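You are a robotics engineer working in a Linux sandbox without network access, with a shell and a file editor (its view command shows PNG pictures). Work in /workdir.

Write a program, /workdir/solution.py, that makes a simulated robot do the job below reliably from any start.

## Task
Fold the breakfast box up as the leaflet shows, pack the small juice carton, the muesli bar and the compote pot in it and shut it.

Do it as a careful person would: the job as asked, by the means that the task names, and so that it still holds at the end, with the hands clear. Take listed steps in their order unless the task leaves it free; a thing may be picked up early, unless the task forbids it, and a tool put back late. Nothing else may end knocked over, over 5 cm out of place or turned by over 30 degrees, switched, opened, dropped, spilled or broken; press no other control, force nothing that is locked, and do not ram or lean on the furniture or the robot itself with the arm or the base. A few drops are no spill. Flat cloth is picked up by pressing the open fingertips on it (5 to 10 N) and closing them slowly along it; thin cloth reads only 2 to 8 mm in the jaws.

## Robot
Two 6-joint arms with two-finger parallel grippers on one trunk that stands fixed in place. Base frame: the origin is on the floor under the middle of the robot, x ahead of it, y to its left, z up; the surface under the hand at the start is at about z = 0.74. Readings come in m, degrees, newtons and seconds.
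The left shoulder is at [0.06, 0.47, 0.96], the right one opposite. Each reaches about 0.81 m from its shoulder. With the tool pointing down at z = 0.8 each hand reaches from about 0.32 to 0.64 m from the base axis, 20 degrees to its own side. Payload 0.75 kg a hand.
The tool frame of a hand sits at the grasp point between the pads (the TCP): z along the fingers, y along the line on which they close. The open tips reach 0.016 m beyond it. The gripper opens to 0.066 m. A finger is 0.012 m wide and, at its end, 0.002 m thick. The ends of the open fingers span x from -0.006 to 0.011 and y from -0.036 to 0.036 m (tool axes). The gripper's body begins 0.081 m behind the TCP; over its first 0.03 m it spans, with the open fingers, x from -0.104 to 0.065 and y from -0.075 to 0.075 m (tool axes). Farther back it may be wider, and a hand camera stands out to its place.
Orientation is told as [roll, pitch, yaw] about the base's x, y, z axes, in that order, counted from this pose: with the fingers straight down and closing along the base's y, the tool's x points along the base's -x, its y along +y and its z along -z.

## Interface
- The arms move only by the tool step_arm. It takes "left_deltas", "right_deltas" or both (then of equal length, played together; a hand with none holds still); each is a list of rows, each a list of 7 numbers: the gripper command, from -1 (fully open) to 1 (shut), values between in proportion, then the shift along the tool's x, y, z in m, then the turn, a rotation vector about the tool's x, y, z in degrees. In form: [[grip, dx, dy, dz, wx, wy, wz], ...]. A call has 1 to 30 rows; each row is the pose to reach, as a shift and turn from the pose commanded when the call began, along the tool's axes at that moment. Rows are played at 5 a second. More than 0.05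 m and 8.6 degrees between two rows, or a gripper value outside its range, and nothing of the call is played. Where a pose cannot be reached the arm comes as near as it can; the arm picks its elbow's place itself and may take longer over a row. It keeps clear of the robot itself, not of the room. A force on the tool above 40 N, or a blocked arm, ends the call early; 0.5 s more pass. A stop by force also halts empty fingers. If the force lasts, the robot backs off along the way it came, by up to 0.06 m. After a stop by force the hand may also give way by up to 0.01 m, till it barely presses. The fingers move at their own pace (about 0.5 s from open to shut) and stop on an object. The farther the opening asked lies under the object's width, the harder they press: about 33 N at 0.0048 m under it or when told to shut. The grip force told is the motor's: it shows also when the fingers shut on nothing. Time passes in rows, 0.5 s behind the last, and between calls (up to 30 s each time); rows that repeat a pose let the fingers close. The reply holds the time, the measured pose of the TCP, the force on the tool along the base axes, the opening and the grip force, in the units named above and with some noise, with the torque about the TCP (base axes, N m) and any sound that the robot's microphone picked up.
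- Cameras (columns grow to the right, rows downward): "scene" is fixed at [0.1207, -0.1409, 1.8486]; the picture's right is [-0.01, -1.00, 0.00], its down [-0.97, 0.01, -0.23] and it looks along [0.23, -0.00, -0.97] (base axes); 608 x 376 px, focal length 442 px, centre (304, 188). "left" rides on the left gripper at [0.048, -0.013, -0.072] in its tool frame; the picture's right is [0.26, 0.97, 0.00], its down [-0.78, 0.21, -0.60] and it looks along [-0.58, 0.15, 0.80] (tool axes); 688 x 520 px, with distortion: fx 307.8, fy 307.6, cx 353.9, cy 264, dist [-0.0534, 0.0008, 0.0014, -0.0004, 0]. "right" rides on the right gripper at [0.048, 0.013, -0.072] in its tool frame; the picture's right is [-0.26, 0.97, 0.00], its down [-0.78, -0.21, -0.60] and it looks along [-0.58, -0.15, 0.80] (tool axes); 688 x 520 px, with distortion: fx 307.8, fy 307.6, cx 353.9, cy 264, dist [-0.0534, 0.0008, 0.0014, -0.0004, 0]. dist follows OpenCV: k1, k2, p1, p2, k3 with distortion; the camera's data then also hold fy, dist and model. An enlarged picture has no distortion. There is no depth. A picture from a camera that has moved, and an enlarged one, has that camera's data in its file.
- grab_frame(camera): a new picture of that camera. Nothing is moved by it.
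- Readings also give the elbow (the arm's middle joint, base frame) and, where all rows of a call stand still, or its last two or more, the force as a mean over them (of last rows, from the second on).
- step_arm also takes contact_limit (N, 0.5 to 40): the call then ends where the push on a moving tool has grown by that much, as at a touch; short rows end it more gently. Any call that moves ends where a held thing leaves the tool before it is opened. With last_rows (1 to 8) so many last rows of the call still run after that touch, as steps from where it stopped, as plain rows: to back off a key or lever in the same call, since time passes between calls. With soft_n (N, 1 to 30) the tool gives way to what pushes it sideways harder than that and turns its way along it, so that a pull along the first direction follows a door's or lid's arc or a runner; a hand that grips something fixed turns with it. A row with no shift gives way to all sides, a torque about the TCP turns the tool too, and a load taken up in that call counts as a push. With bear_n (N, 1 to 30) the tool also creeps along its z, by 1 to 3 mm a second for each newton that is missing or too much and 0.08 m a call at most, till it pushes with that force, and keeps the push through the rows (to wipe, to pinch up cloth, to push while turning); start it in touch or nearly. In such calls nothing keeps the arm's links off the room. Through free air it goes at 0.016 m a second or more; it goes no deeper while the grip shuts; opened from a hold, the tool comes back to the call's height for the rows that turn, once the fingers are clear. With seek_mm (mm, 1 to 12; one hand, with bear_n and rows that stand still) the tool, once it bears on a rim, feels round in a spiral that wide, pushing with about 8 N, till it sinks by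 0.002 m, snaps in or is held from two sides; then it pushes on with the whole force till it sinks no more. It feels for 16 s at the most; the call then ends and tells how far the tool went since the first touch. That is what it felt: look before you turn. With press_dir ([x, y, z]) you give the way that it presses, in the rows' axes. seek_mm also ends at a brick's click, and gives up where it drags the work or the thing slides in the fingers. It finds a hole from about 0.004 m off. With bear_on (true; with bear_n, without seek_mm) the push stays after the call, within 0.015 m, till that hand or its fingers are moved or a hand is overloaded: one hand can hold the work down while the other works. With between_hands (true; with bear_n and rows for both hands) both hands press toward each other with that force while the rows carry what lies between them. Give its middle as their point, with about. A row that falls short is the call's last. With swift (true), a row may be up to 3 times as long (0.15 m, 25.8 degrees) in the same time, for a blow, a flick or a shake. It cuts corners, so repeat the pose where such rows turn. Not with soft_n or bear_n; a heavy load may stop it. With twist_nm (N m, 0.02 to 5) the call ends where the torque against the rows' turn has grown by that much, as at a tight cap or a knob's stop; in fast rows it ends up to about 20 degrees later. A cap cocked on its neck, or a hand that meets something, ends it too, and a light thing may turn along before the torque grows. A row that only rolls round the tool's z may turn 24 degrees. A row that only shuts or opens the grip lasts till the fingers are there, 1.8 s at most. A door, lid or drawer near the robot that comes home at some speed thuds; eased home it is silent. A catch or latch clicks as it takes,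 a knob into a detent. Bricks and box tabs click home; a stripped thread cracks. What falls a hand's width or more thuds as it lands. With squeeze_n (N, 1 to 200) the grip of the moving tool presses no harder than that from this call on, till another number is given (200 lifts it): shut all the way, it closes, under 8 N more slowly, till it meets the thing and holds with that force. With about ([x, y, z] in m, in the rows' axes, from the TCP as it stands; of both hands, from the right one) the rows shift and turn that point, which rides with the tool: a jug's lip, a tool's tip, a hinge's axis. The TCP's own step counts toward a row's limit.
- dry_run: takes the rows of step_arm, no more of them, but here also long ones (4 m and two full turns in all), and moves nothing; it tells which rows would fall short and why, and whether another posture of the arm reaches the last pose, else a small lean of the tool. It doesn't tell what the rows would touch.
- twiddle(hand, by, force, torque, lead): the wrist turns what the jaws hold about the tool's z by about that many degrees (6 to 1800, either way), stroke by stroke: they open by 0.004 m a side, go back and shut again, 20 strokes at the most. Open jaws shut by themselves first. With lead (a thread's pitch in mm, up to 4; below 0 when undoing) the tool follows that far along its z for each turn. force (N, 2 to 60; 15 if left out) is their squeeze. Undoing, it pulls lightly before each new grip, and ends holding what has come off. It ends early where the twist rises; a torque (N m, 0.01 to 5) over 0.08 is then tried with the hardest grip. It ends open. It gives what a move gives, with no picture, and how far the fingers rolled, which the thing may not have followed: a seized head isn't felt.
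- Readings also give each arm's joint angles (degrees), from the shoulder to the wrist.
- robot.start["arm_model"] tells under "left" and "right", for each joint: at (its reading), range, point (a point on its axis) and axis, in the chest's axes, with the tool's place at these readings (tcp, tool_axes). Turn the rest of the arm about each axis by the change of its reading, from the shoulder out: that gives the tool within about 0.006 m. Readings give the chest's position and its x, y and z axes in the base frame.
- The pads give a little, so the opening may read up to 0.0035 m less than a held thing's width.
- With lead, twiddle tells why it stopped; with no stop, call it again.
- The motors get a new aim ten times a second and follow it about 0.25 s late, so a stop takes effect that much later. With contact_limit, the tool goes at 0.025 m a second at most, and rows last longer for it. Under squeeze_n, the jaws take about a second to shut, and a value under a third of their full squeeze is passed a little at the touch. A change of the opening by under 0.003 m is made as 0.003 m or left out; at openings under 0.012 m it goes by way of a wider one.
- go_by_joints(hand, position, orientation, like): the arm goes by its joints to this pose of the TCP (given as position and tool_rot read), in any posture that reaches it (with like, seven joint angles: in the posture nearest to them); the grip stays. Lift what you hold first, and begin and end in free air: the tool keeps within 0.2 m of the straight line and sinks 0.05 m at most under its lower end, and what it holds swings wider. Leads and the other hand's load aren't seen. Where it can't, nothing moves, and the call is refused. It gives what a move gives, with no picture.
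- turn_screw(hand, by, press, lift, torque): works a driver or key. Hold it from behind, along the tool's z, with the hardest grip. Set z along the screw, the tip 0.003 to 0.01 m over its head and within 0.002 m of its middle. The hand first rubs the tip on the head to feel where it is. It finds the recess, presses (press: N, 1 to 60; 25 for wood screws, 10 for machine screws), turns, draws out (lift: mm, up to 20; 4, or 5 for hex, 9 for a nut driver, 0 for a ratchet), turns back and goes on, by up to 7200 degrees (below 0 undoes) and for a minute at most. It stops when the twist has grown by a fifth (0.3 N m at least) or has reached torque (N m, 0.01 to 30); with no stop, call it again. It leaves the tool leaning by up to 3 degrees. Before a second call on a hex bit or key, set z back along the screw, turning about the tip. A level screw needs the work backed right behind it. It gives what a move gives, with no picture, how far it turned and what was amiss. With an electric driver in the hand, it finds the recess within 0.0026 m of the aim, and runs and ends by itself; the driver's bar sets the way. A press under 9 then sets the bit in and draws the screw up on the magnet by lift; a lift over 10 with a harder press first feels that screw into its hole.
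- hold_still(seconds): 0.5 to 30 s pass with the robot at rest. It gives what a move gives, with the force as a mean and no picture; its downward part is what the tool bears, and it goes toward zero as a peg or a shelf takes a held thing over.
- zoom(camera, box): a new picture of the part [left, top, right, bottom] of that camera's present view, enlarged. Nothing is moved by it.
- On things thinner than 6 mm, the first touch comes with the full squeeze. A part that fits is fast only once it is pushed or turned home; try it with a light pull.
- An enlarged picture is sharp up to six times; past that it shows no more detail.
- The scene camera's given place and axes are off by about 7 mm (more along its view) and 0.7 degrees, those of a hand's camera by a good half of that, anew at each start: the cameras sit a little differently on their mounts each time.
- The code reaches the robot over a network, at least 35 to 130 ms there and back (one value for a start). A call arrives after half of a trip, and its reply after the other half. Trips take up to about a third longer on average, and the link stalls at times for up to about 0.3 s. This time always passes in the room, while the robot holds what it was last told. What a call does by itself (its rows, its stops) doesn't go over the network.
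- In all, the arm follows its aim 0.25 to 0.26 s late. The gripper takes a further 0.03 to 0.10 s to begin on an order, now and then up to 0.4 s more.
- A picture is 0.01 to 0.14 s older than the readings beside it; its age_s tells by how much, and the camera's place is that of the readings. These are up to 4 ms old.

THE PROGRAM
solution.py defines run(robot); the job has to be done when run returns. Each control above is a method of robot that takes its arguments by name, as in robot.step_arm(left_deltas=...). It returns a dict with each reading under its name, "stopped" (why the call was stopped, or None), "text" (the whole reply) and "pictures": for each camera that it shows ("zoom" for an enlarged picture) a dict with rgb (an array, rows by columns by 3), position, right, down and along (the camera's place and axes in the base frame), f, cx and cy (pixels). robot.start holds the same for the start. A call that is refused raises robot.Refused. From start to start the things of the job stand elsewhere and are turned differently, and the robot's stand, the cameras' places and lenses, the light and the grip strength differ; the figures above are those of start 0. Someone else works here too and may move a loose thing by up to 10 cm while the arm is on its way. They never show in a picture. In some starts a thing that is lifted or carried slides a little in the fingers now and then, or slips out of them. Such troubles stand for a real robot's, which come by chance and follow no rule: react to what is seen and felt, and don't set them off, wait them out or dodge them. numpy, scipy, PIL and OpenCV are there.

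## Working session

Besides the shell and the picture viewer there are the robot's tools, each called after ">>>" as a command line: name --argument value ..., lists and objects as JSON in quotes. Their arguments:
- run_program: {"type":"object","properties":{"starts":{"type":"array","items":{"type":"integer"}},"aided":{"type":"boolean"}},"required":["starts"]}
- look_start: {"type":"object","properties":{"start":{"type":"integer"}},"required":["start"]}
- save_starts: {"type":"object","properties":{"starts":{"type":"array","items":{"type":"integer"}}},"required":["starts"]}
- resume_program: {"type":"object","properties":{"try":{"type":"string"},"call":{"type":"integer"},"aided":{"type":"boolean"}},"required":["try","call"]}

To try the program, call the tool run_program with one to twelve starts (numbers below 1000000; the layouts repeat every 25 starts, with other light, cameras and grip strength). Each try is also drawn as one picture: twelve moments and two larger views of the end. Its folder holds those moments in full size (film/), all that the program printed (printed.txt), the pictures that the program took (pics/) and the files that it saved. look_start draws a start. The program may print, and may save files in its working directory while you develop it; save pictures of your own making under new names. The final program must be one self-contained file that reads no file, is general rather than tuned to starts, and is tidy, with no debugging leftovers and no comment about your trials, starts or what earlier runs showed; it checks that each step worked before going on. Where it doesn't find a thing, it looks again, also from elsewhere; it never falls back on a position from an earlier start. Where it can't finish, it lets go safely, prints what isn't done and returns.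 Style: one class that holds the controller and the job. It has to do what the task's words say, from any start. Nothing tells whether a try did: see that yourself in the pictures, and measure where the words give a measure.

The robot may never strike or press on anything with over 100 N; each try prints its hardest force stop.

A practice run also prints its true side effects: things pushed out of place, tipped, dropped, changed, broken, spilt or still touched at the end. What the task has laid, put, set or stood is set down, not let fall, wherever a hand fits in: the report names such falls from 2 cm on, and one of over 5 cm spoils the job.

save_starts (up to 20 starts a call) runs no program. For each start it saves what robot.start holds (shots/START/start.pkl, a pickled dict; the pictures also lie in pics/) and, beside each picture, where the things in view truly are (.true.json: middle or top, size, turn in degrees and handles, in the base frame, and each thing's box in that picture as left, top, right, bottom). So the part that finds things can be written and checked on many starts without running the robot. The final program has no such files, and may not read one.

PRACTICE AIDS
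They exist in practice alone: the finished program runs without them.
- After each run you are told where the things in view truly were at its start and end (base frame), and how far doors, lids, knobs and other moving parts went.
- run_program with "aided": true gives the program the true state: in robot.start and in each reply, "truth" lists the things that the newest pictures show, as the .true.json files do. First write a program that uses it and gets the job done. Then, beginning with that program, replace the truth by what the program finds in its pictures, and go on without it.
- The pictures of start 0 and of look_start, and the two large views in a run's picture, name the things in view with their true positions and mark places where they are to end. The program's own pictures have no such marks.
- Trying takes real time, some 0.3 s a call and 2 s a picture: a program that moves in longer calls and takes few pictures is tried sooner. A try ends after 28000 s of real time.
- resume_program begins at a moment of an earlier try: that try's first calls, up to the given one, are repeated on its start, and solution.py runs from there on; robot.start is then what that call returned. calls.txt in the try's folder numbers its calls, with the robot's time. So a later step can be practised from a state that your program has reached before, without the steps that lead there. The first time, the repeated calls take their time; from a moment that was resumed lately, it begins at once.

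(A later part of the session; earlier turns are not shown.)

>>> run_program --starts '[509,501,503,504,506,507,508,510,511,512,514,515]'

```text
start 509: the program ran to its end; ended at 988 s after 588 calls; force stops 0; side effects: none; picture: runs/092_start509/film.png
truly, at the start (base frame, m): breakfast box middle [0.387, -0.212, 0.741], turned -123.0 degrees; small juice carton middle [0.415, -0.454, 0.758], turned 42.0 degrees; breakfast box inside top [0.39, -0.214, 0.742], turned -123.0 degrees; muesli bar middle [0.445, 0.283, 0.749], turned 50.0 degrees; compote pot middle [0.568, -0.319, 0.759], turned -83.0 degrees; breakfast box left front ear middle [0.385, -0.057, 0.741], turned to -0.0 degrees (shut 90.0, open 0.0); breakfast box front wall middle [0.313, -0.164, 0.741], turned to 0.0 degrees (shut 90.0, open 0.0); breakfast box left outer wall middle [0.46, -0.099, 0.741], turned to -0.0 degrees (shut 90.0, open 0.0); breakfast box left wall top middle [0.477, -0.072, 0.741], turned to 0.0 degrees (shut 90.0, open 0.0); breakfast box left inner wall middle [0.494, -0.047, 0.741], turned to 0.0 degrees (shut 90.0, open 0.0); breakfast box right lid wing middle [0.469, -0.408, 0.741], turned to -0.0 degrees (shut 90.0, open 0.0); breakfast box right back ear middle [0.388, -0.367, 0.741], turned to 0.0 degrees (shut 90.0, open 0.0); breakfast box right front ear middle [0.244, -0.273, 0.741], turned to -0.0 degrees (shut 90.0, open 0.0); breakfast box left back ear middle [0.529, -0.15, 0.741], turned to 0.0 degrees (shut 90.0, open 0.0); breakfast box right outer wall middle [0.313, -0.325, 0.741], turned to 0.0 degrees (shut 90.0, open 0.0); breakfast box lid middle [0.532, -0.307, 0.741], turned to 0.0 degrees (shut 90.0, open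 0.0)
truly, at the end (base frame, m): breakfast box right wall top middle [0.344, -0.127, 0.799], turned to 95.2 degrees (shut 90.0, open 0.0); breakfast box right outer wall middle [0.343, -0.129, 0.77], turned to 89.6 degrees (shut 90.0, open 0.0); breakfast box right inner wall middle [0.344, -0.125, 0.77], turned to 85.1 degrees (shut 90.0, open 0.0); breakfast box right lid wing middle [0.343, -0.119, 0.775], turned to 94.0 degrees (shut 90.0, open 0.0); breakfast box left wall top middle [0.354, 0.08, 0.799], turned to 88.6 degrees (shut 90.0, open 0.0)
truly, parts that move: breakfast box left front ear turns from 90 (shut) to 0 (open) degrees: -0 at the start, -14.8 to 159 on the way, 89.5 at the end; breakfast box front wall turns from 90 (shut) to 0 (open) degrees: 0 at the start, 0 to 146.7 on the way, 89.3 at the end; breakfast box left outer wall turns from 90 (shut) to 0 (open) degrees: -0 at the start, -0 to 90.6 on the way, 89.6 at the end; breakfast box left wall top turns from 90 (shut) to 0 (open) degrees: 0 at the start, -0.1 to 103.3 on the way, 88.6 at the end; breakfast box left inner wall turns from 90 (shut) to 0 (open) degrees: 0 at the start, 0 to 105.1 on the way, 91.1 at the end; breakfast box right lid wing turns from 90 (shut) to 0 (open) degrees: -0 at the start, -0 to 172 on the way, 94 at the end; breakfast box right back ear turns from 90 (shut) to 0 (open) degrees: 0 at the start, -29.7 to 168 on the way, 89.5 at the end; breakfast box right front ear turns from 90 (shut) to 0 (open) degrees: -0 at the start, -29.5 to 160.6 on the way, 89.5 at the end
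The box is folded, packed and shut.

start 501: the program ran to its end; ended at 917 s after 554 calls; force stops 0; side effects: none; picture: runs/092_start501/film.png
truly, at the start (base frame, m): breakfast box middle [0.264, -0.081, 0.741], turned -113.0 degrees; small juice carton middle [0.453, -0.298, 0.758], turned 171.0 degrees; breakfast box inside top [0.268, -0.082, 0.742], turned -113.0 degrees; muesli bar middle [0.465, 0.386, 0.749], turned 132.0 degrees; compote pot middle [0.597, -0.319, 0.757], turned 18.0 degrees; breakfast box left outer wall middle [0.316, 0.044, 0.741], turned to -0.0 degrees (shut 90.0, open 0.0); breakfast box left wall top middle [0.328, 0.073, 0.741], turned to -0.0 degrees (shut 90.0, open 0.0); breakfast box left back ear middle [0.393, 0.005, 0.741], turned to 0.0 degrees (shut 90.0, open 0.0); breakfast box left inner wall middle [0.34, 0.101, 0.741], turned to -0.0 degrees (shut 90.0, open 0.0); breakfast box left front ear middle [0.235, 0.072, 0.741], turned to -0.0 degrees (shut 90.0, open 0.0); breakfast box left lid wing middle [0.472, -0.038, 0.741], turned to 0.0 degrees (shut 90.0, open 0.0); breakfast box back wall middle [0.345, -0.114, 0.741], turned to -0.0 degrees (shut 90.0, open 0.0); breakfast box front wall middle [0.184, -0.047, 0.741], turned to 0.0 degrees (shut 90.0, open 0.0); breakfast box right back ear middle [0.293, -0.233, 0.741], turned to 0.0 degrees (shut 90.0, open 0.0); breakfast box lid middle [0.424, -0.148, 0.741], turned to -0.0 degrees (shut 90.0, open 0.0); breakfast box right outer wall middle [0.212, -0.205, 0.741], turned to 0.0 degrees (shut 90.0, open 0.0)
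truly, at the end (base frame, m): breakfast box right wall top middle [0.354, -0.124, 0.799], turned to 93.3 degrees (shut 90.0, open 0.0); breakfast box right outer wall middle [0.354, -0.126, 0.77], turned to 89.6 degrees (shut 90.0, open 0.0); breakfast box right inner wall middle [0.354, -0.121, 0.77], turned to 87.0 degrees (shut 90.0, open 0.0); breakfast box right lid wing middle [0.353, -0.117, 0.775], turned to 90.2 degrees (shut 90.0, open 0.0); breakfast box left wall top middle [0.355, 0.084, 0.799], turned to 87.9 degrees (shut 90.0, open 0.0); breakfast box left outer wall middle [0.355, 0.086, 0.77], turned to 89.6 degrees (shut 90.0, open 0.0)
truly, parts that move: breakfast box left outer wall turns from 90 (shut) to 0 (open) degrees: -0 at the start, -0 to 90.8 on the way, 89.6 at the end; breakfast box left wall top turns from 90 (shut) to 0 (open) degrees: -0 at the start, -0 to 103.3 on the way, 87.9 at the end; breakfast box left back ear turns from 90 (shut) to 0 (open) degrees: 0 at the start, -17.4 to 161.9 on the way, 89.5 at the end; breakfast box left inner wall turns from 90 (shut) to 0 (open) degrees: -0 at the start, -0 to 106.7 on the way, 91.8 at the end; breakfast box left front ear turns from 90 (shut) to 0 (open) degrees: -0 at the start, -17.9 to 160.4 on the way, 89.5 at the end; breakfast box left lid wing turns from 90 (shut) to 0 (open) degrees: 0 at the start, 0 to 172 on the way, 92.3 at the end; breakfast box back wall turns from 90 (shut) to 0 (open) degrees: -0 at the start, -0 to 148.6 on the way, 91.2 at the end; breakfast box front wall turns from 90 (shut) to 0 (open) degrees: 0 at the start, 0 to 149 on the way, 89.2 at the end
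The box is folded, packed and shut.

start 503: the program ran to its end; ended at 927 s after 563 calls; force stops 0; side effects: none; picture: runs/092_start503/film.png
truly, at the start (base frame, m): breakfast box middle [0.294, -0.183, 0.741], turned -82.0 degrees; small juice carton middle [0.502, -0.345, 0.758], turned 143.0 degrees; breakfast box inside top [0.298, -0.183, 0.742], turned -82.0 degrees; muesli bar middle [0.627, 0.169, 0.749], turned 22.0 degrees; compote pot middle [0.626, -0.331, 0.757], turned -154.0 degrees; breakfast box left back ear middle [0.361, -0.043, 0.741], turned to -0.0 degrees (shut 90.0, open 0.0); breakfast box left inner wall middle [0.266, 0.012, 0.741], turned to 0.0 degrees (shut 90.0, open 0.0); breakfast box left wall top middle [0.27, -0.019, 0.741], turned to 0.0 degrees (shut 90.0, open 0.0); breakfast box left outer wall middle [0.275, -0.05, 0.741], turned to 0.0 degrees (shut 90.0, open 0.0); breakfast box left lid wing middle [0.451, -0.04, 0.741], turned to -0.0 degrees (shut 90.0, open 0.0); breakfast box right back ear middle [0.398, -0.299, 0.741], turned to 0.0 degrees (shut 90.0, open 0.0); breakfast box right inner wall middle [0.323, -0.378, 0.741], turned to -0.0 degrees (shut 90.0, open 0.0); breakfast box right wall top middle [0.319, -0.348, 0.741], turned to -0.0 degrees (shut 90.0, open 0.0); breakfast box right lid wing middle [0.486, -0.276, 0.741], turned to -0.0 degrees (shut 90.0, open 0.0); breakfast box right outer wall middle [0.314, -0.317, 0.741], turned to 0.0 degrees (shut 90.0, open 0.0); breakfast box left front ear middle [0.191, -0.068, 0.741], turned to 0.0 degrees (shut 90.0, open 0.0)
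truly, at the end (base frame, m): breakfast box right wall top middle [0.345, -0.126, 0.799], turned to 95.4 degrees (shut 90.0, open 0.0); breakfast box right inner wall middle [0.345, -0.123, 0.77], turned to 84.2 degrees (shut 90.0, open 0.0); breakfast box left wall top middle [0.357, 0.081, 0.799], turned to 89.0 degrees (shut 90.0, open 0.0); breakfast box left outer wall middle [0.357, 0.084, 0.77], turned to 89.6 degrees (shut 90.0, open 0.0)
truly, parts that move: breakfast box left back ear turns from 90 (shut) to 0 (open) degrees: -0 at the start, -17.8 to 165.5 on the way, 89.5 at the end; breakfast box left inner wall turns from 90 (shut) to 0 (open) degrees: 0 at the start, 0 to 103.9 on the way, 90.7 at the end; breakfast box left wall top turns from 90 (shut) to 0 (open) degrees: 0 at the start, 0 to 102.8 on the way, 89 at the end; breakfast box left outer wall turns from 90 (shut) to 0 (open) degrees: 0 at the start, 0 to 90.9 on the way, 89.6 at the end; breakfast box left lid wing turns from 90 (shut) to 0 (open) degrees: -0 at the start, -1.2 to 172 on the way, 94.4 at the end; breakfast box right back ear turns from 90 (shut) to 0 (open) degrees: 0 at the start, -29.9 to 162.4 on the way, 89.5 at the end; breakfast box right inner wall turns from 90 (shut) to 0 (open) degrees: -0 at the start, -0 to 102.2 on the way, 84.2 at the end; breakfast box right wall top turns from 90 (shut) to 0 (open) degrees: -0 at the start, -0 to 102.7 on the way, 95.4 at the end
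The box is folded, packed and shut.

start 504: the program ran to its end; ended at 975 s after 617 calls; force stops 0; side effects: none; picture: runs/092_start504/film.png
truly, at the start (base frame, m): breakfast box middle [0.335, 0.022, 0.741], turned -89.0 degrees; small juice carton middle [0.486, -0.244, 0.756], turned 17.0 degrees; breakfast box inside top [0.339, 0.023, 0.742], turned -89.0 degrees; muesli bar middle [0.469, 0.465, 0.749], turned 146.0 degrees; compote pot middle [0.57, -0.087, 0.759], turned -17.0 degrees; breakfast box right wall top middle [0.337, -0.144, 0.741], turned to -0.0 degrees (shut 90.0, open 0.0); breakfast box right outer wall middle [0.337, -0.112, 0.741], turned to 0.0 degrees (shut 90.0, open 0.0); breakfast box right inner wall middle [0.338, -0.175, 0.741], turned to -0.0 degrees (shut 90.0, open 0.0); breakfast box right front ear middle [0.251, -0.108, 0.741], turned to 0.0 degrees (shut 90.0, open 0.0); breakfast box right back ear middle [0.423, -0.105, 0.741], turned to 0.0 degrees (shut 90.0, open 0.0); breakfast box left inner wall middle [0.332, 0.22, 0.741], turned to -0.0 degrees (shut 90.0, open 0.0); breakfast box left wall top middle [0.332, 0.189, 0.741], turned to -0.0 degrees (shut 90.0, open 0.0); breakfast box left outer wall middle [0.333, 0.157, 0.741], turned to -0.0 degrees (shut 90.0, open 0.0); breakfast box front wall middle [0.248, 0.021, 0.741], turned to -0.0 degrees (shut 90.0, open 0.0); breakfast box left back ear middle [0.419, 0.153, 0.741], turned to -0.0 degrees (shut 90.0, open 0.0); breakfast box back wall middle [0.422, 0.024, 0.741], turned to 0.0 degrees (shut 90.0, open 0.0)
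truly, at the end (base frame, m): breakfast box right wall top middle [0.352, -0.129, 0.799], turned to 94.3 degrees (shut 90.0, open 0.0); breakfast box right outer wall middle [0.352, -0.132, 0.77], turned to 89.6 degrees (shut 90.0, open 0.0); breakfast box right inner wall middle [0.352, -0.127, 0.77], turned to 85.7 degrees (shut 90.0, open 0.0); breakfast box left wall top middle [0.35, 0.078, 0.799], turned to 87.7 degrees (shut 90.0, open 0.0)
truly, parts that move: breakfast box right wall top turns from 90 (shut) to 0 (open) degrees: -0 at the start, -0 to 102.8 on the way, 94.3 at the end; breakfast box right outer wall turns from 90 (shut) to 0 (open) degrees: 0 at the start, 0 to 90.4 on the way, 89.6 at the end; breakfast box right inner wall turns from 90 (shut) to 0 (open) degrees: -0 at the start, -0 to 104.9 on the way, 85.7 at the end; breakfast box right front ear turns from 90 (shut) to 0 (open) degrees: 0 at the start, -30.4 to 165.3 on the way, 89.5 at the end; breakfast box right back ear turns from 90 (shut) to 0 (open) degrees: 0 at the start, -28.9 to 166.2 on the way, 89.5 at the end; breakfast box left inner wall turns from 90 (shut) to 0 (open) degrees: -0 at the start, -0 to 106.9 on the way, 91.9 at the end; breakfast box left wall top turns from 90 (shut) to 0 (open) degrees: -0 at the start, -0 to 103.3 on the way, 87.7 at the end; breakfast box left outer wall turns from 90 (shut) to 0 (open) degrees: -0 at the start, -0 to 90.9 on the way, 89.6 at the end
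Trouble: the juice is not where it was seen
Trouble: the box does not look as it should
The box is folded, packed and shut.

start 506: the program ran to its end; ended at 914 s after 569 calls; force stops 0; side effects: none; picture: runs/092_start506/film.png
truly, at the start (base frame, m): breakfast box middle [0.354, -0.154, 0.741], turned -63.0 degrees; small juice carton middle [0.335, -0.385, 0.756], turned 165.0 degrees; breakfast box inside top [0.358, -0.152, 0.742], turned -63.0 degrees; muesli bar middle [0.554, 0.322, 0.749], turned -81.0 degrees; compote pot middle [0.743, -0.317, 0.757], turned 107.0 degrees; breakfast box left back ear middle [0.373, 0.0, 0.741], turned to 0.0 degrees (shut 90.0, open 0.0); breakfast box left wall top middle [0.28, -0.005, 0.741], turned to 0.0 degrees (shut 90.0, open 0.0); breakfast box left outer wall middle [0.294, -0.033, 0.741], turned to 0.0 degrees (shut 90.0, open 0.0); breakfast box left inner wall middle [0.266, 0.022, 0.741], turned to 0.0 degrees (shut 90.0, open 0.0); breakfast box left lid wing middle [0.458, 0.031, 0.741], turned to 0.0 degrees (shut 90.0, open 0.0); breakfast box left front ear middle [0.22, -0.077, 0.741], turned to -0.0 degrees (shut 90.0, open 0.0); breakfast box back wall middle [0.433, -0.115, 0.741], turned to -0.0 degrees (shut 90.0, open 0.0); breakfast box right inner wall middle [0.442, -0.33, 0.741], turned to 0.0 degrees (shut 90.0, open 0.0); breakfast box lid middle [0.51, -0.076, 0.741], turned to -0.0 degrees (shut 90.0, open 0.0); breakfast box right wall top middle [0.428, -0.303, 0.741], turned to 0.0 degrees (shut 90.0, open 0.0); breakfast box right front ear middle [0.335, -0.308, 0.741], turned to -0.0 degrees (shut 90.0, open 0.0)
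truly, at the end (base frame, m): breakfast box right wall top middle [0.354, -0.122, 0.799], turned to 93.9 degrees (shut 90.0, open 0.0); breakfast box right outer wall middle [0.354, -0.124, 0.77], turned to 89.6 degrees (shut 90.0, open 0.0); breakfast box right inner wall middle [0.354, -0.12, 0.77], turned to 86.3 degrees (shut 90.0, open 0.0); breakfast box left wall top middle [0.352, 0.085, 0.799], turned to 88.5 degrees (shut 90.0, open 0.0); breakfast box left outer wall middle [0.352, 0.088, 0.77], turned to 89.6 degrees (shut 90.0, open 0.0)
truly, parts that move: breakfast box left back ear turns from 90 (shut) to 0 (open) degrees: 0 at the start, -19.1 to 159.3 on the way, 89.5 at the end; breakfast box left wall top turns from 90 (shut) to 0 (open) degrees: 0 at the start, 0 to 103 on the way, 88.5 at the end; breakfast box left outer wall turns from 90 (shut) to 0 (open) degrees: 0 at the start, 0 to 90.8 on the way, 89.6 at the end; breakfast box left inner wall turns from 90 (shut) to 0 (open) degrees: 0 at the start, 0 to 107.4 on the way, 91.3 at the end; breakfast box left lid wing turns from 90 (shut) to 0 (open) degrees: 0 at the start, 0 to 172 on the way, 91.9 at the end; breakfast box left front ear turns from 90 (shut) to 0 (open) degrees: -0 at the start, -16.1 to 160 on the way, 89.5 at the end; breakfast box back wall turns from 90 (shut) to 0 (open) degrees: -0 at the start, -0 to 148.9 on the way, 91.2 at the end; breakfast box right inner wall turns from 90 (shut) to 0 (open) degrees: 0 at the start, 0 to 104.6 on the way, 86.3 at the end
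The box is folded, packed and shut.

start 507: the program ran to its end; ended at 1021 s after 640 calls; force stops 0; side effects: none; picture: runs/092_start507/film.png
truly, at the start (base frame, m): breakfast box middle [0.323, -0.032, 0.741], turned -117.0 degrees; small juice carton middle [0.563, -0.274, 0.756], turned 167.0 degrees; breakfast box inside top [0.327, -0.034, 0.742], turned -117.0 degrees; muesli bar middle [0.463, 0.267, 0.749], turned -42.0 degrees; compote pot middle [0.67, -0.429, 0.757], turned -180.0 degrees; breakfast box right lid wing middle [0.424, -0.219, 0.741], turned to 0.0 degrees (shut 90.0, open 0.0); breakfast box right back ear middle [0.34, -0.186, 0.741], turned to 0.0 degrees (shut 90.0, open 0.0); breakfast box left outer wall middle [0.385, 0.088, 0.741], turned to 0.0 degrees (shut 90.0, open 0.0); breakfast box left front ear middle [0.306, 0.123, 0.741], turned to -0.0 degrees (shut 90.0, open 0.0); breakfast box left wall top middle [0.4, 0.116, 0.741], turned to 0.0 degrees (shut 90.0, open 0.0); breakfast box left inner wall middle [0.414, 0.143, 0.741], turned to 0.0 degrees (shut 90.0, open 0.0); breakfast box left back ear middle [0.459, 0.043, 0.741], turned to 0.0 degrees (shut 90.0, open 0.0); breakfast box front wall middle [0.246, 0.009, 0.741], turned to 0.0 degrees (shut 90.0, open 0.0); breakfast box right inner wall middle [0.232, -0.207, 0.741], turned to 0.0 degrees (shut 90.0, open 0.0); breakfast box right wall top middle [0.246, -0.179, 0.741], turned to 0.0 degrees (shut 90.0, open 0.0); breakfast box right outer wall middle [0.261, -0.151, 0.741], turned to 0.0 degrees (shut 90.0, open 0.0)
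truly, at the end (base frame, m): breakfast box right wall top middle [0.343, -0.127, 0.799], turned to 92.7 degrees (shut 90.0, open 0.0); breakfast box right inner wall middle [0.343, -0.125, 0.77], turned to 87.6 degrees (shut 90.0, open 0.0); breakfast box left wall top middle [0.35, 0.08, 0.799], turned to 87.5 degrees (shut 90.0, open 0.0); breakfast box left outer wall middle [0.35, 0.082, 0.77], turned to 89.6 degrees (shut 90.0, open 0.0)
truly, parts that move: breakfast box right lid wing turns from 90 (shut) to 0 (open) degrees: 0 at the start, 0 to 172 on the way, 90.6 at the end; breakfast box right back ear turns from 90 (shut) to 0 (open) degrees: 0 at the start, -28.4 to 163 on the way, 89.5 at the end; breakfast box left outer wall turns from 90 (shut) to 0 (open) degrees: 0 at the start, 0 to 90.9 on the way, 89.6 at the end; breakfast box left front ear turns from 90 (shut) to 0 (open) degrees: -0 at the start, -17.2 to 161.1 on the way, 89.5 at the end; breakfast box left wall top turns from 90 (shut) to 0 (open) degrees: 0 at the start, 0 to 102.7 on the way, 87.5 at the end; breakfast box left inner wall turns from 90 (shut) to 0 (open) degrees: 0 at the start, 0 to 106.4 on the way, 92 at the end; breakfast box left back ear turns from 90 (shut) to 0 (open) degrees: 0 at the start, -16.4 to 160.2 on the way, 89.5 at the end; breakfast box front wall turns from 90 (shut) to 0 (open) degrees: 0 at the start, 0 to 148.8 on the way, 89.1 at the end
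Trouble: the box does not look as it should
The box is folded, packed and shut.

start 508: the program ran to its end; ended at 882 s after 552 calls; force stops 0; side effects: none; picture: runs/092_start508/film.png
truly, at the start (base frame, m): breakfast box middle [0.269, -0.105, 0.741], turned -74.0 degrees; small juice carton middle [0.612, -0.299, 0.756], turned 104.0 degrees; breakfast box inside top [0.272, -0.104, 0.742], turned -74.0 degrees; muesli bar middle [0.388, 0.269, 0.749], turned -109.0 degrees; compote pot middle [0.403, -0.304, 0.758], turned -133.0 degrees; breakfast box left back ear middle [0.316, 0.042, 0.741], turned to 0.0 degrees (shut 90.0, open 0.0); breakfast box left outer wall middle [0.232, 0.025, 0.741], turned to 0.0 degrees (shut 90.0, open 0.0); breakfast box left wall top middle [0.224, 0.055, 0.741], turned to -0.0 degrees (shut 90.0, open 0.0); breakfast box left inner wall middle [0.215, 0.084, 0.741], turned to -0.0 degrees (shut 90.0, open 0.0); breakfast box back wall middle [0.353, -0.082, 0.741], turned to 0.0 degrees (shut 90.0, open 0.0); breakfast box right inner wall middle [0.322, -0.295, 0.741], turned to -0.0 degrees (shut 90.0, open 0.0); breakfast box left lid wing middle [0.406, 0.057, 0.741], turned to 0.0 degrees (shut 90.0, open 0.0); breakfast box left front ear middle [0.151, -0.004, 0.741], turned to 0.0 degrees (shut 90.0, open 0.0); breakfast box right wall top middle [0.314, -0.266, 0.741], turned to -0.0 degrees (shut 90.0, open 0.0); breakfast box right back ear middle [0.386, -0.207, 0.741], turned to 0.0 degrees (shut 90.0, open 0.0); breakfast box lid middle [0.436, -0.058, 0.741], turned to 0.0 degrees (shut 90.0, open 0.0)
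truly, at the end (base frame, m): breakfast box right wall top middle [0.346, -0.124, 0.799], turned to 95.0 degrees (shut 90.0, open 0.0); breakfast box right outer wall middle [0.346, -0.127, 0.77], turned to 89.6 degrees (shut 90.0, open 0.0); breakfast box right inner wall middle [0.346, -0.122, 0.77], turned to 85.2 degrees (shut 90.0, open 0.0); breakfast box left wall top middle [0.345, 0.083, 0.799], turned to 89.4 degrees (shut 90.0, open 0.0); breakfast box left front ear middle [0.312, 0.083, 0.769], turned to 89.5 degrees (shut 90.0, open 0.0); breakfast box left outer wall middle [0.345, 0.085, 0.77], turned to 89.6 degrees (shut 90.0, open 0.0)
truly, parts that move: breakfast box left back ear turns from 90 (shut) to 0 (open) degrees: 0 at the start, -19.5 to 161.6 on the way, 89.5 at the end; breakfast box left outer wall turns from 90 (shut) to 0 (open) degrees: 0 at the start, 0 to 90.7 on the way, 89.6 at the end; breakfast box left wall top turns from 90 (shut) to 0 (open) degrees: -0 at the start, -0 to 102.7 on the way, 89.4 at the end; breakfast box left inner wall turns from 90 (shut) to 0 (open) degrees: -0 at the start, -0 to 103 on the way, 90.4 at the end; breakfast box back wall turns from 90 (shut) to 0 (open) degrees: 0 at the start, 0 to 149.2 on the way, 91.3 at the end; breakfast box right inner wall turns from 90 (shut) to 0 (open) degrees: -0 at the start, -0 to 102.9 on the way, 85.2 at the end; breakfast box left lid wing turns from 90 (shut) to 0 (open) degrees: 0 at the start, 0 to 172 on the way, 89.9 at the end; breakfast box left front ear turns from 90 (shut) to 0 (open) degrees: 0 at the start, -17.5 to 162.2 on the way, 89.5 at the end
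The box is folded, packed and shut.

start 510: the program ran to its end; ended at 898 s after 568 calls; force stops 0; side effects: none; picture: runs/092_start510/film.png
truly, at the start (base frame, m): breakfast box middle [0.277, 0.073, 0.741], turned -76.0 degrees; small juice carton middle [0.581, -0.081, 0.756], turned -20.0 degrees; breakfast box inside top [0.281, 0.074, 0.742], turned -76.0 degrees; muesli bar middle [0.334, 0.385, 0.749], turned -160.0 degrees; compote pot middle [0.58, -0.272, 0.757], turned -10.0 degrees; breakfast box left lid wing middle [0.418, 0.231, 0.741], turned to 0.0 degrees (shut 90.0, open 0.0); breakfast box left back ear middle [0.329, 0.219, 0.741], turned to 0.0 degrees (shut 90.0, open 0.0); breakfast box right inner wall middle [0.325, -0.118, 0.741], turned to 0.0 degrees (shut 90.0, open 0.0); breakfast box right wall top middle [0.317, -0.088, 0.741], turned to 0.0 degrees (shut 90.0, open 0.0); breakfast box right outer wall middle [0.309, -0.058, 0.741], turned to 0.0 degrees (shut 90.0, open 0.0); breakfast box lid middle [0.445, 0.115, 0.741], turned to -0.0 degrees (shut 90.0, open 0.0); breakfast box left wall top middle [0.236, 0.234, 0.741], turned to 0.0 degrees (shut 90.0, open 0.0); breakfast box left inner wall middle [0.229, 0.264, 0.741], turned to 0.0 degrees (shut 90.0, open 0.0); breakfast box right back ear middle [0.391, -0.031, 0.741], turned to 0.0 degrees (shut 90.0, open 0.0); breakfast box left outer wall middle [0.244, 0.204, 0.741], turned to 0.0 degrees (shut 90.0, open 0.0); breakfast box right front ear middle [0.225, -0.073, 0.741], turned to -0.0 degrees (shut 90.0, open 0.0)
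truly, at the end (base frame, m): breakfast box right wall top middle [0.34, -0.127, 0.799], turned to 95.4 degrees (shut 90.0, open 0.0); breakfast box right front ear middle [0.307, -0.126, 0.769], turned to 89.5 degrees (shut 90.0, open 0.0); breakfast box right outer wall middle [0.34, -0.13, 0.77], turned to 89.6 degrees (shut 90.0, open 0.0); breakfast box right inner wall middle [0.34, -0.125, 0.77], turned to 84.1 degrees (shut 90.0, open 0.0); breakfast box right lid wing middle [0.339, -0.121, 0.775], turned to 89.5 degrees (shut 90.0, open 0.0); breakfast box left wall top middle [0.349, 0.08, 0.799], turned to 88.4 degrees (shut 90.0, open 0.0)
truly, parts that move: breakfast box left lid wing turns from 90 (shut) to 0 (open) degrees: 0 at the start, 0 to 172 on the way, 91.6 at the end; breakfast box left back ear turns from 90 (shut) to 0 (open) degrees: 0 at the start, -17.9 to 160.2 on the way, 89.5 at the end; breakfast box right inner wall turns from 90 (shut) to 0 (open) degrees: 0 at the start, 0 to 103.5 on the way, 84.1 at the end; breakfast box right wall top turns from 90 (shut) to 0 (open) degrees: 0 at the start, 0 to 103.2 on the way, 95.4 at the end; breakfast box right outer wall turns from 90 (shut) to 0 (open) degrees: 0 at the start, 0 to 90.6 on the way, 89.6 at the end; breakfast box lid turns from 90 (shut) to 0 (open) degrees: -0 at the start, -65.3 to 90.9 on the way, 90.9 at the end; breakfast box left wall top turns from 90 (shut) to 0 (open) degrees: 0 at the start, 0 to 101.4 on the way, 88.4 at the end; breakfast box left inner wall turns from 90 (shut) to 0 (open) degrees: 0 at the start, 0 to 103.3 on the way, 91.3 at the end
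The box is folded, packed and shut.

start 511: the program ran to its end; ended at 927 s after 561 calls; force stops 0; side effects: none; picture: runs/092_start511/film.png
truly, at the start (base frame, m): breakfast box middle [0.369, 0.012, 0.741], turned -58.0 degrees; small juice carton middle [0.333, -0.324, 0.756], turned -178.0 degrees; breakfast box inside top [0.372, 0.014, 0.742], turned -58.0 degrees; muesli bar middle [0.46, 0.474, 0.749], turned -7.0 degrees; compote pot middle [0.57, -0.231, 0.757], turned -2.0 degrees; breakfast box right front ear middle [0.365, -0.143, 0.741], turned to -0.0 degrees (shut 90.0, open 0.0); breakfast box right wall top middle [0.457, -0.129, 0.741], turned to 0.0 degrees (shut 90.0, open 0.0); breakfast box right inner wall middle [0.474, -0.155, 0.741], turned to 0.0 degrees (shut 90.0, open 0.0); breakfast box right outer wall middle [0.441, -0.103, 0.741], turned to 0.0 degrees (shut 90.0, open 0.0); breakfast box left outer wall middle [0.297, 0.126, 0.741], turned to 0.0 degrees (shut 90.0, open 0.0); breakfast box left wall top middle [0.28, 0.153, 0.741], turned to 0.0 degrees (shut 90.0, open 0.0); breakfast box left back ear middle [0.373, 0.167, 0.741], turned to 0.0 degrees (shut 90.0, open 0.0); breakfast box left inner wall middle [0.264, 0.179, 0.741], turned to 0.0 degrees (shut 90.0, open 0.0); breakfast box front wall middle [0.295, -0.035, 0.741], turned to 0.0 degrees (shut 90.0, open 0.0); breakfast box left front ear middle [0.227, 0.075, 0.741], turned to -0.0 degrees (shut 90.0, open 0.0); breakfast box right back ear middle [0.51, -0.052, 0.741], turned to 0.0 degrees (shut 90.0, open 0.0)
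truly, at the end (base frame, m): breakfast box right wall top middle [0.351, -0.121, 0.799], turned to 95.4 degrees (shut 90.0, open 0.0); breakfast box right front ear middle [0.318, -0.12, 0.769], turned to 89.5 degrees (shut 90.0, open 0.0); breakfast box right outer wall middle [0.351, -0.123, 0.77], turned to 89.6 degrees (shut 90.0, open 0.0); breakfast box right inner wall middle [0.352, -0.118, 0.77], turned to 84.0 degrees (shut 90.0, open 0.0); breakfast box right lid wing middle [0.35, -0.113, 0.775], turned to 94.0 degrees (shut 90.0, open 0.0); breakfast box left wall top middle [0.355, 0.086, 0.799], turned to 88.6 degrees (shut 90.0, open 0.0); breakfast box left outer wall middle [0.355, 0.089, 0.77], turned to 89.6 degrees (shut 90.0, open 0.0); breakfast box left inner wall middle [0.355, 0.084, 0.771], turned to 91.1 degrees (shut 90.0, open 0.0)
truly, parts that move: breakfast box right front ear turns from 90 (shut) to 0 (open) degrees: -0 at the start, -32.9 to 159.1 on the way, 89.5 at the end; breakfast box right wall top turns from 90 (shut) to 0 (open) degrees: 0 at the start, 0 to 103.2 on the way, 95.4 at the end; breakfast box right inner wall turns from 90 (shut) to 0 (open) degrees: 0 at the start, 0 to 103.6 on the way, 84 at the end; breakfast box right outer wall turns from 90 (shut) to 0 (open) degrees: 0 at the start, 0 to 90.6 on the way, 89.6 at the end; breakfast box left outer wall turns from 90 (shut) to 0 (open) degrees: 0 at the start, 0 to 90.9 on the way, 89.6 at the end; breakfast box left wall top turns from 90 (shut) to 0 (open) degrees: 0 at the start, 0 to 103.2 on the way, 88.6 at the end; breakfast box left back ear turns from 90 (shut) to 0 (open) degrees: 0 at the start, -17.2 to 160.5 on the way, 89.5 at the end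; breakfast box left inner wall turns from 90 (shut) to 0 (open) degrees: 0 at the start, 0 to 103.9 on the way, 91.1 at the end
The box is folded, packed and shut.

start 512: the program ran to its end; ended at 928 s after 569 calls; force stops 0; side effects: none; picture: runs/092_start512/film.png
truly, at the start (base frame, m): breakfast box middle [0.276, -0.142, 0.741], turned -125.0 degrees; small juice carton middle [0.281, -0.406, 0.756], turned 172.0 degrees; breakfast box inside top [0.279, -0.145, 0.742], turned -125.0 degrees; muesli bar middle [0.434, 0.272, 0.749], turned -119.0 degrees; compote pot middle [0.42, -0.362, 0.759], turned 168.0 degrees; breakfast box left front ear middle [0.281, 0.013, 0.741], turned to -0.0 degrees (shut 90.0, open 0.0); breakfast box left outer wall middle [0.354, -0.032, 0.741], turned to -0.0 degrees (shut 90.0, open 0.0); breakfast box left wall top middle [0.372, -0.007, 0.741], turned to -0.0 degrees (shut 90.0, open 0.0); breakfast box front wall middle [0.205, -0.092, 0.741], turned to 0.0 degrees (shut 90.0, open 0.0); breakfast box left inner wall middle [0.39, 0.018, 0.741], turned to -0.0 degrees (shut 90.0, open 0.0); breakfast box left back ear middle [0.421, -0.087, 0.741], turned to 0.0 degrees (shut 90.0, open 0.0); breakfast box back wall middle [0.347, -0.193, 0.741], turned to 0.0 degrees (shut 90.0, open 0.0); breakfast box right lid wing middle [0.35, -0.342, 0.741], turned to 0.0 degrees (shut 90.0, open 0.0); breakfast box right outer wall middle [0.198, -0.252, 0.741], turned to 0.0 degrees (shut 90.0, open 0.0); breakfast box left lid wing middle [0.488, -0.147, 0.741], turned to 0.0 degrees (shut 90.0, open 0.0); breakfast box right back ear middle [0.271, -0.298, 0.741], turned to 0.0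 degrees (shut 90.0, open 0.0)
truly, at the end (base frame, m): breakfast box right wall top middle [0.337, -0.119, 0.799], turned to 94.7 degrees (shut 90.0, open 0.0); breakfast box right front ear middle [0.304, -0.119, 0.769], turned to 89.5 degrees (shut 90.0, open 0.0); breakfast box right outer wall middle [0.337, -0.122, 0.77], turned to 89.6 degrees (shut 90.0, open 0.0); breakfast box right inner wall middle [0.337, -0.116, 0.77], turned to 84.5 degrees (shut 90.0, open 0.0); breakfast box right lid wing middle [0.336, -0.113, 0.775], turned to 89.7 degrees (shut 90.0, open 0.0); breakfast box left wall top middle [0.34, 0.088, 0.799], turned to 88.8 degrees (shut 90.0, open 0.0); breakfast box left outer wall middle [0.34, 0.09, 0.77], turned to 89.6 degrees (shut 90.0, open 0.0)
truly, parts that move: breakfast box left front ear turns from 90 (shut) to 0 (open) degrees: -0 at the start, -19.1 to 157.9 on the way, 89.5 at the end; breakfast box left outer wall turns from 90 (shut) to 0 (open) degrees: -0 at the start, -0 to 90.4 on the way, 89.6 at the end; breakfast box left wall top turns from 90 (shut) to 0 (open) degrees: -0 at the start, -0 to 103.4 on the way, 88.8 at the end; breakfast box front wall turns from 90 (shut) to 0 (open) degrees: 0 at the start, 0 to 148.6 on the way, 89.1 at the end; breakfast box left inner wall turns from 90 (shut) to 0 (open) degrees: -0 at the start, -0 to 103.6 on the way, 90.9 at the end; breakfast box left back ear turns from 90 (shut) to 0 (open) degrees: 0 at the start, -19 to 160.3 on the way, 89.5 at the end; breakfast box back wall turns from 90 (shut) to 0 (open) degrees: 0 at the start, 0 to 149.9 on the way, 91.3 at the end; breakfast box right lid wing turns from 90 (shut) to 0 (open) degrees: 0 at the start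, 0 to 172 on the way, 89.7 at the end
The box is folded, packed and shut.

start 514: the program ran to its end; ended at 904 s after 550 calls; force stops 0; side effects: none; picture: runs/092_start514/film.png
truly, at the start (base frame, m): breakfast box middle [0.292, 0.058, 0.741], turned -88.0 degrees; small juice carton middle [0.486, -0.257, 0.756], turned 114.0 degrees; breakfast box inside top [0.296, 0.058, 0.742], turned -88.0 degrees; muesli bar middle [0.459, 0.269, 0.749], turned 77.0 degrees; compote pot middle [0.666, -0.156, 0.757], turned 39.0 degrees; breakfast box left back ear middle [0.374, 0.19, 0.741], turned to 0.0 degrees (shut 90.0, open 0.0); breakfast box back wall middle [0.38, 0.061, 0.741], turned to -0.0 degrees (shut 90.0, open 0.0); breakfast box left lid wing middle [0.464, 0.183, 0.741], turned to 0.0 degrees (shut 90.0, open 0.0); breakfast box lid middle [0.466, 0.063, 0.741], turned to -0.0 degrees (shut 90.0, open 0.0); breakfast box left outer wall middle [0.288, 0.193, 0.741], turned to 0.0 degrees (shut 90.0, open 0.0); breakfast box left wall top middle [0.287, 0.224, 0.741], turned to 0.0 degrees (shut 90.0, open 0.0); breakfast box right inner wall middle [0.299, -0.139, 0.741], turned to 0.0 degrees (shut 90.0, open 0.0); breakfast box right wall top middle [0.298, -0.108, 0.741], turned to 0.0 degrees (shut 90.0, open 0.0); breakfast box right outer wall middle [0.297, -0.077, 0.741], turned to 0.0 degrees (shut 90.0, open 0.0); breakfast box left inner wall middle [0.286, 0.255, 0.741], turned to 0.0 degrees (shut 90.0, open 0.0); breakfast box right back ear middle [0.383, -0.069, 0.741], turned to 0.0 degrees (shut 90.0, open 0.0)
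truly, at the end (base frame, m): breakfast box right wall top middle [0.347, -0.126, 0.799], turned to 94.7 degrees (shut 90.0, open 0.0); breakfast box right outer wall middle [0.347, -0.128, 0.77], turned to 89.6 degrees (shut 90.0, open 0.0); breakfast box right inner wall middle [0.347, -0.123, 0.77], turned to 85.2 degrees (shut 90.0, open 0.0); breakfast box right lid wing middle [0.345, -0.12, 0.775], turned to 88.7 degrees (shut 90.0, open 0.0); breakfast box left wall top middle [0.346, 0.082, 0.799], turned to 88.9 degrees (shut 90.0, open 0.0)
truly, parts that move: breakfast box left back ear turns from 90 (shut) to 0 (open) degrees: 0 at the start, -19.5 to 159.6 on the way, 89.5 at the end; breakfast box back wall turns from 90 (shut) to 0 (open) degrees: -0 at the start, -0 to 149.2 on the way, 91.3 at the end; breakfast box left lid wing turns from 90 (shut) to 0 (open) degrees: 0 at the start, 0 to 172 on the way, 94.4 at the end; breakfast box lid turns from 90 (shut) to 0 (open) degrees: -0 at the start, -64.8 to 90.8 on the way, 90.8 at the end; breakfast box left outer wall turns from 90 (shut) to 0 (open) degrees: 0 at the start, 0 to 90.8 on the way, 89.6 at the end; breakfast box left wall top turns from 90 (shut) to 0 (open) degrees: 0 at the start, 0 to 103.3 on the way, 88.9 at the end; breakfast box right inner wall turns from 90 (shut) to 0 (open) degrees: 0 at the start, 0 to 105.5 on the way, 85.2 at the end; breakfast box right wall top turns from 90 (shut) to 0 (open) degrees: 0 at the start, 0 to 102.9 on the way, 94.7 at the end
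The box is folded, packed and shut.

start 515: the program ran to its end; ended at 356 s after 299 calls; force stops 0; side effects: compote pot was let fall 4 cm into its place; picture: runs/092_start515/film.png
truly, at the start (base frame, m): breakfast box middle [0.339, -0.068, 0.741], turned -60.0 degrees; small juice carton middle [0.495, -0.282, 0.758], turned 179.0 degrees; breakfast box inside top [0.342, -0.066, 0.742], turned -60.0 degrees; muesli bar middle [0.54, 0.161, 0.751], turned 47.0 degrees; compote pot middle [0.528, -0.396, 0.757], turned -110.0 degrees; breakfast box right inner wall middle [0.437, -0.239, 0.741], turned to -0.0 degrees (shut 90.0, open 0.0); breakfast box right wall top middle [0.422, -0.212, 0.741], turned to -0.0 degrees (shut 90.0, open 0.0); breakfast box right front ear middle [0.329, -0.223, 0.741], turned to -0.0 degrees (shut 90.0, open 0.0); breakfast box right outer wall middle [0.406, -0.185, 0.741], turned to -0.0 degrees (shut 90.0, open 0.0); breakfast box left outer wall middle [0.271, 0.049, 0.741], turned to 0.0 degrees (shut 90.0, open 0.0); breakfast box left wall top middle [0.255, 0.076, 0.741], turned to -0.0 degrees (shut 90.0, open 0.0); breakfast box left inner wall middle [0.24, 0.102, 0.741], turned to -0.0 degrees (shut 90.0, open 0.0); breakfast box left back ear middle [0.348, 0.087, 0.741], turned to 0.0 degrees (shut 90.0, open 0.0); breakfast box left front ear middle [0.2, 0.001, 0.741], turned to 0.0 degrees (shut 90.0, open 0.0); breakfast box right back ear middle [0.478, -0.137, 0.741], turned to -0.0 degrees (shut 90.0, open 0.0); breakfast box back wall middle [0.415, -0.024, 0.741], turned to -0.0 degrees (shut 90.0, open 0.0)
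truly, at the end (base frame, m): breakfast box middle [0.339, -0.068, 0.741], turned -60.0 degrees; small juice carton middle [0.495, -0.282, 0.758], turned 179.0 degrees; breakfast box inside top [0.342, -0.066, 0.742], turned -60.0 degrees; muesli bar middle [0.54, 0.161, 0.751], turned 47.0 degrees; compote pot middle [0.458, -0.462, 0.766], turned -141.0 degrees; breakfast box right front ear middle [0.329, -0.223, 0.741], turned to -0.0 degrees (shut 90.0, open 0.0); breakfast box right inner wall middle [0.437, -0.239, 0.741], turned to -0.0 degrees (shut 90.0, open 0.0); breakfast box right wall top middle [0.422, -0.212, 0.741], turned to -0.0 degrees (shut 90.0, open 0.0); breakfast box right outer wall middle [0.406, -0.185, 0.741], turned to -0.0 degrees (shut 90.0, open 0.0); breakfast box front wall middle [0.263, -0.112, 0.741], turned to -0.0 degrees (shut 90.0, open 0.0); breakfast box left inner wall middle [0.24, 0.102, 0.741], turned to -0.0 degrees (shut 90.0, open 0.0); breakfast box right back ear middle [0.478, -0.137, 0.741], turned to -0.0 degrees (shut 90.0, open 0.0)
truly, parts that move: breakfast box right inner wall turns from 90 (shut) to 0 (open) degrees: -0 at the start, -0 to -0 on the way, -0 at the end; breakfast box right wall top turns from 90 (shut) to 0 (open) degrees: -0 at the start, -0 to -0 on the way, -0 at the end; breakfast box right front ear turns from 90 (shut) to 0 (open) degrees: -0 at the start, -0 to -0 on the way, -0 at the end; breakfast box right outer wall turns from 90 (shut) to 0 (open) degrees: -0 at the start, -0 to -0 on the way, -0 at the end; breakfast box left outer wall turns from 90 (shut) to 0 (open) degrees: 0 at the start, 0 to 0 on the way, 0 at the end; breakfast box left wall top turns from 90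 (shut) to 0 (open) degrees: -0 at the start, -0 to -0 on the way, -0 at the end; breakfast box left inner wall turns from 90 (shut) to 0 (open) degrees: -0 at the start, -0 to -0 on the way, -0 at the end; breakfast box left back ear turns from 90 (shut) to 0 (open) degrees: 0 at the start, 0 to 0 on the way, 0 at the end
Trouble: stopped in row 6 (right hand): the held thing left the tool; the commanded pose is now the measured one
Not done: move the goods aside, lay the flat box straight, fold up the back wall, fold up the front wall, fold in the left back ear, fold in the left front ear, set the back wall upright, roll in and lock the left wall, fold in the right back ear, fold in the right front ear, set the back wall upright, roll in and lock the right wall, bend the lid's flaps, set the box straight, pack the bar, pack the juice, pack the pot, square the wings, shut the lid
```

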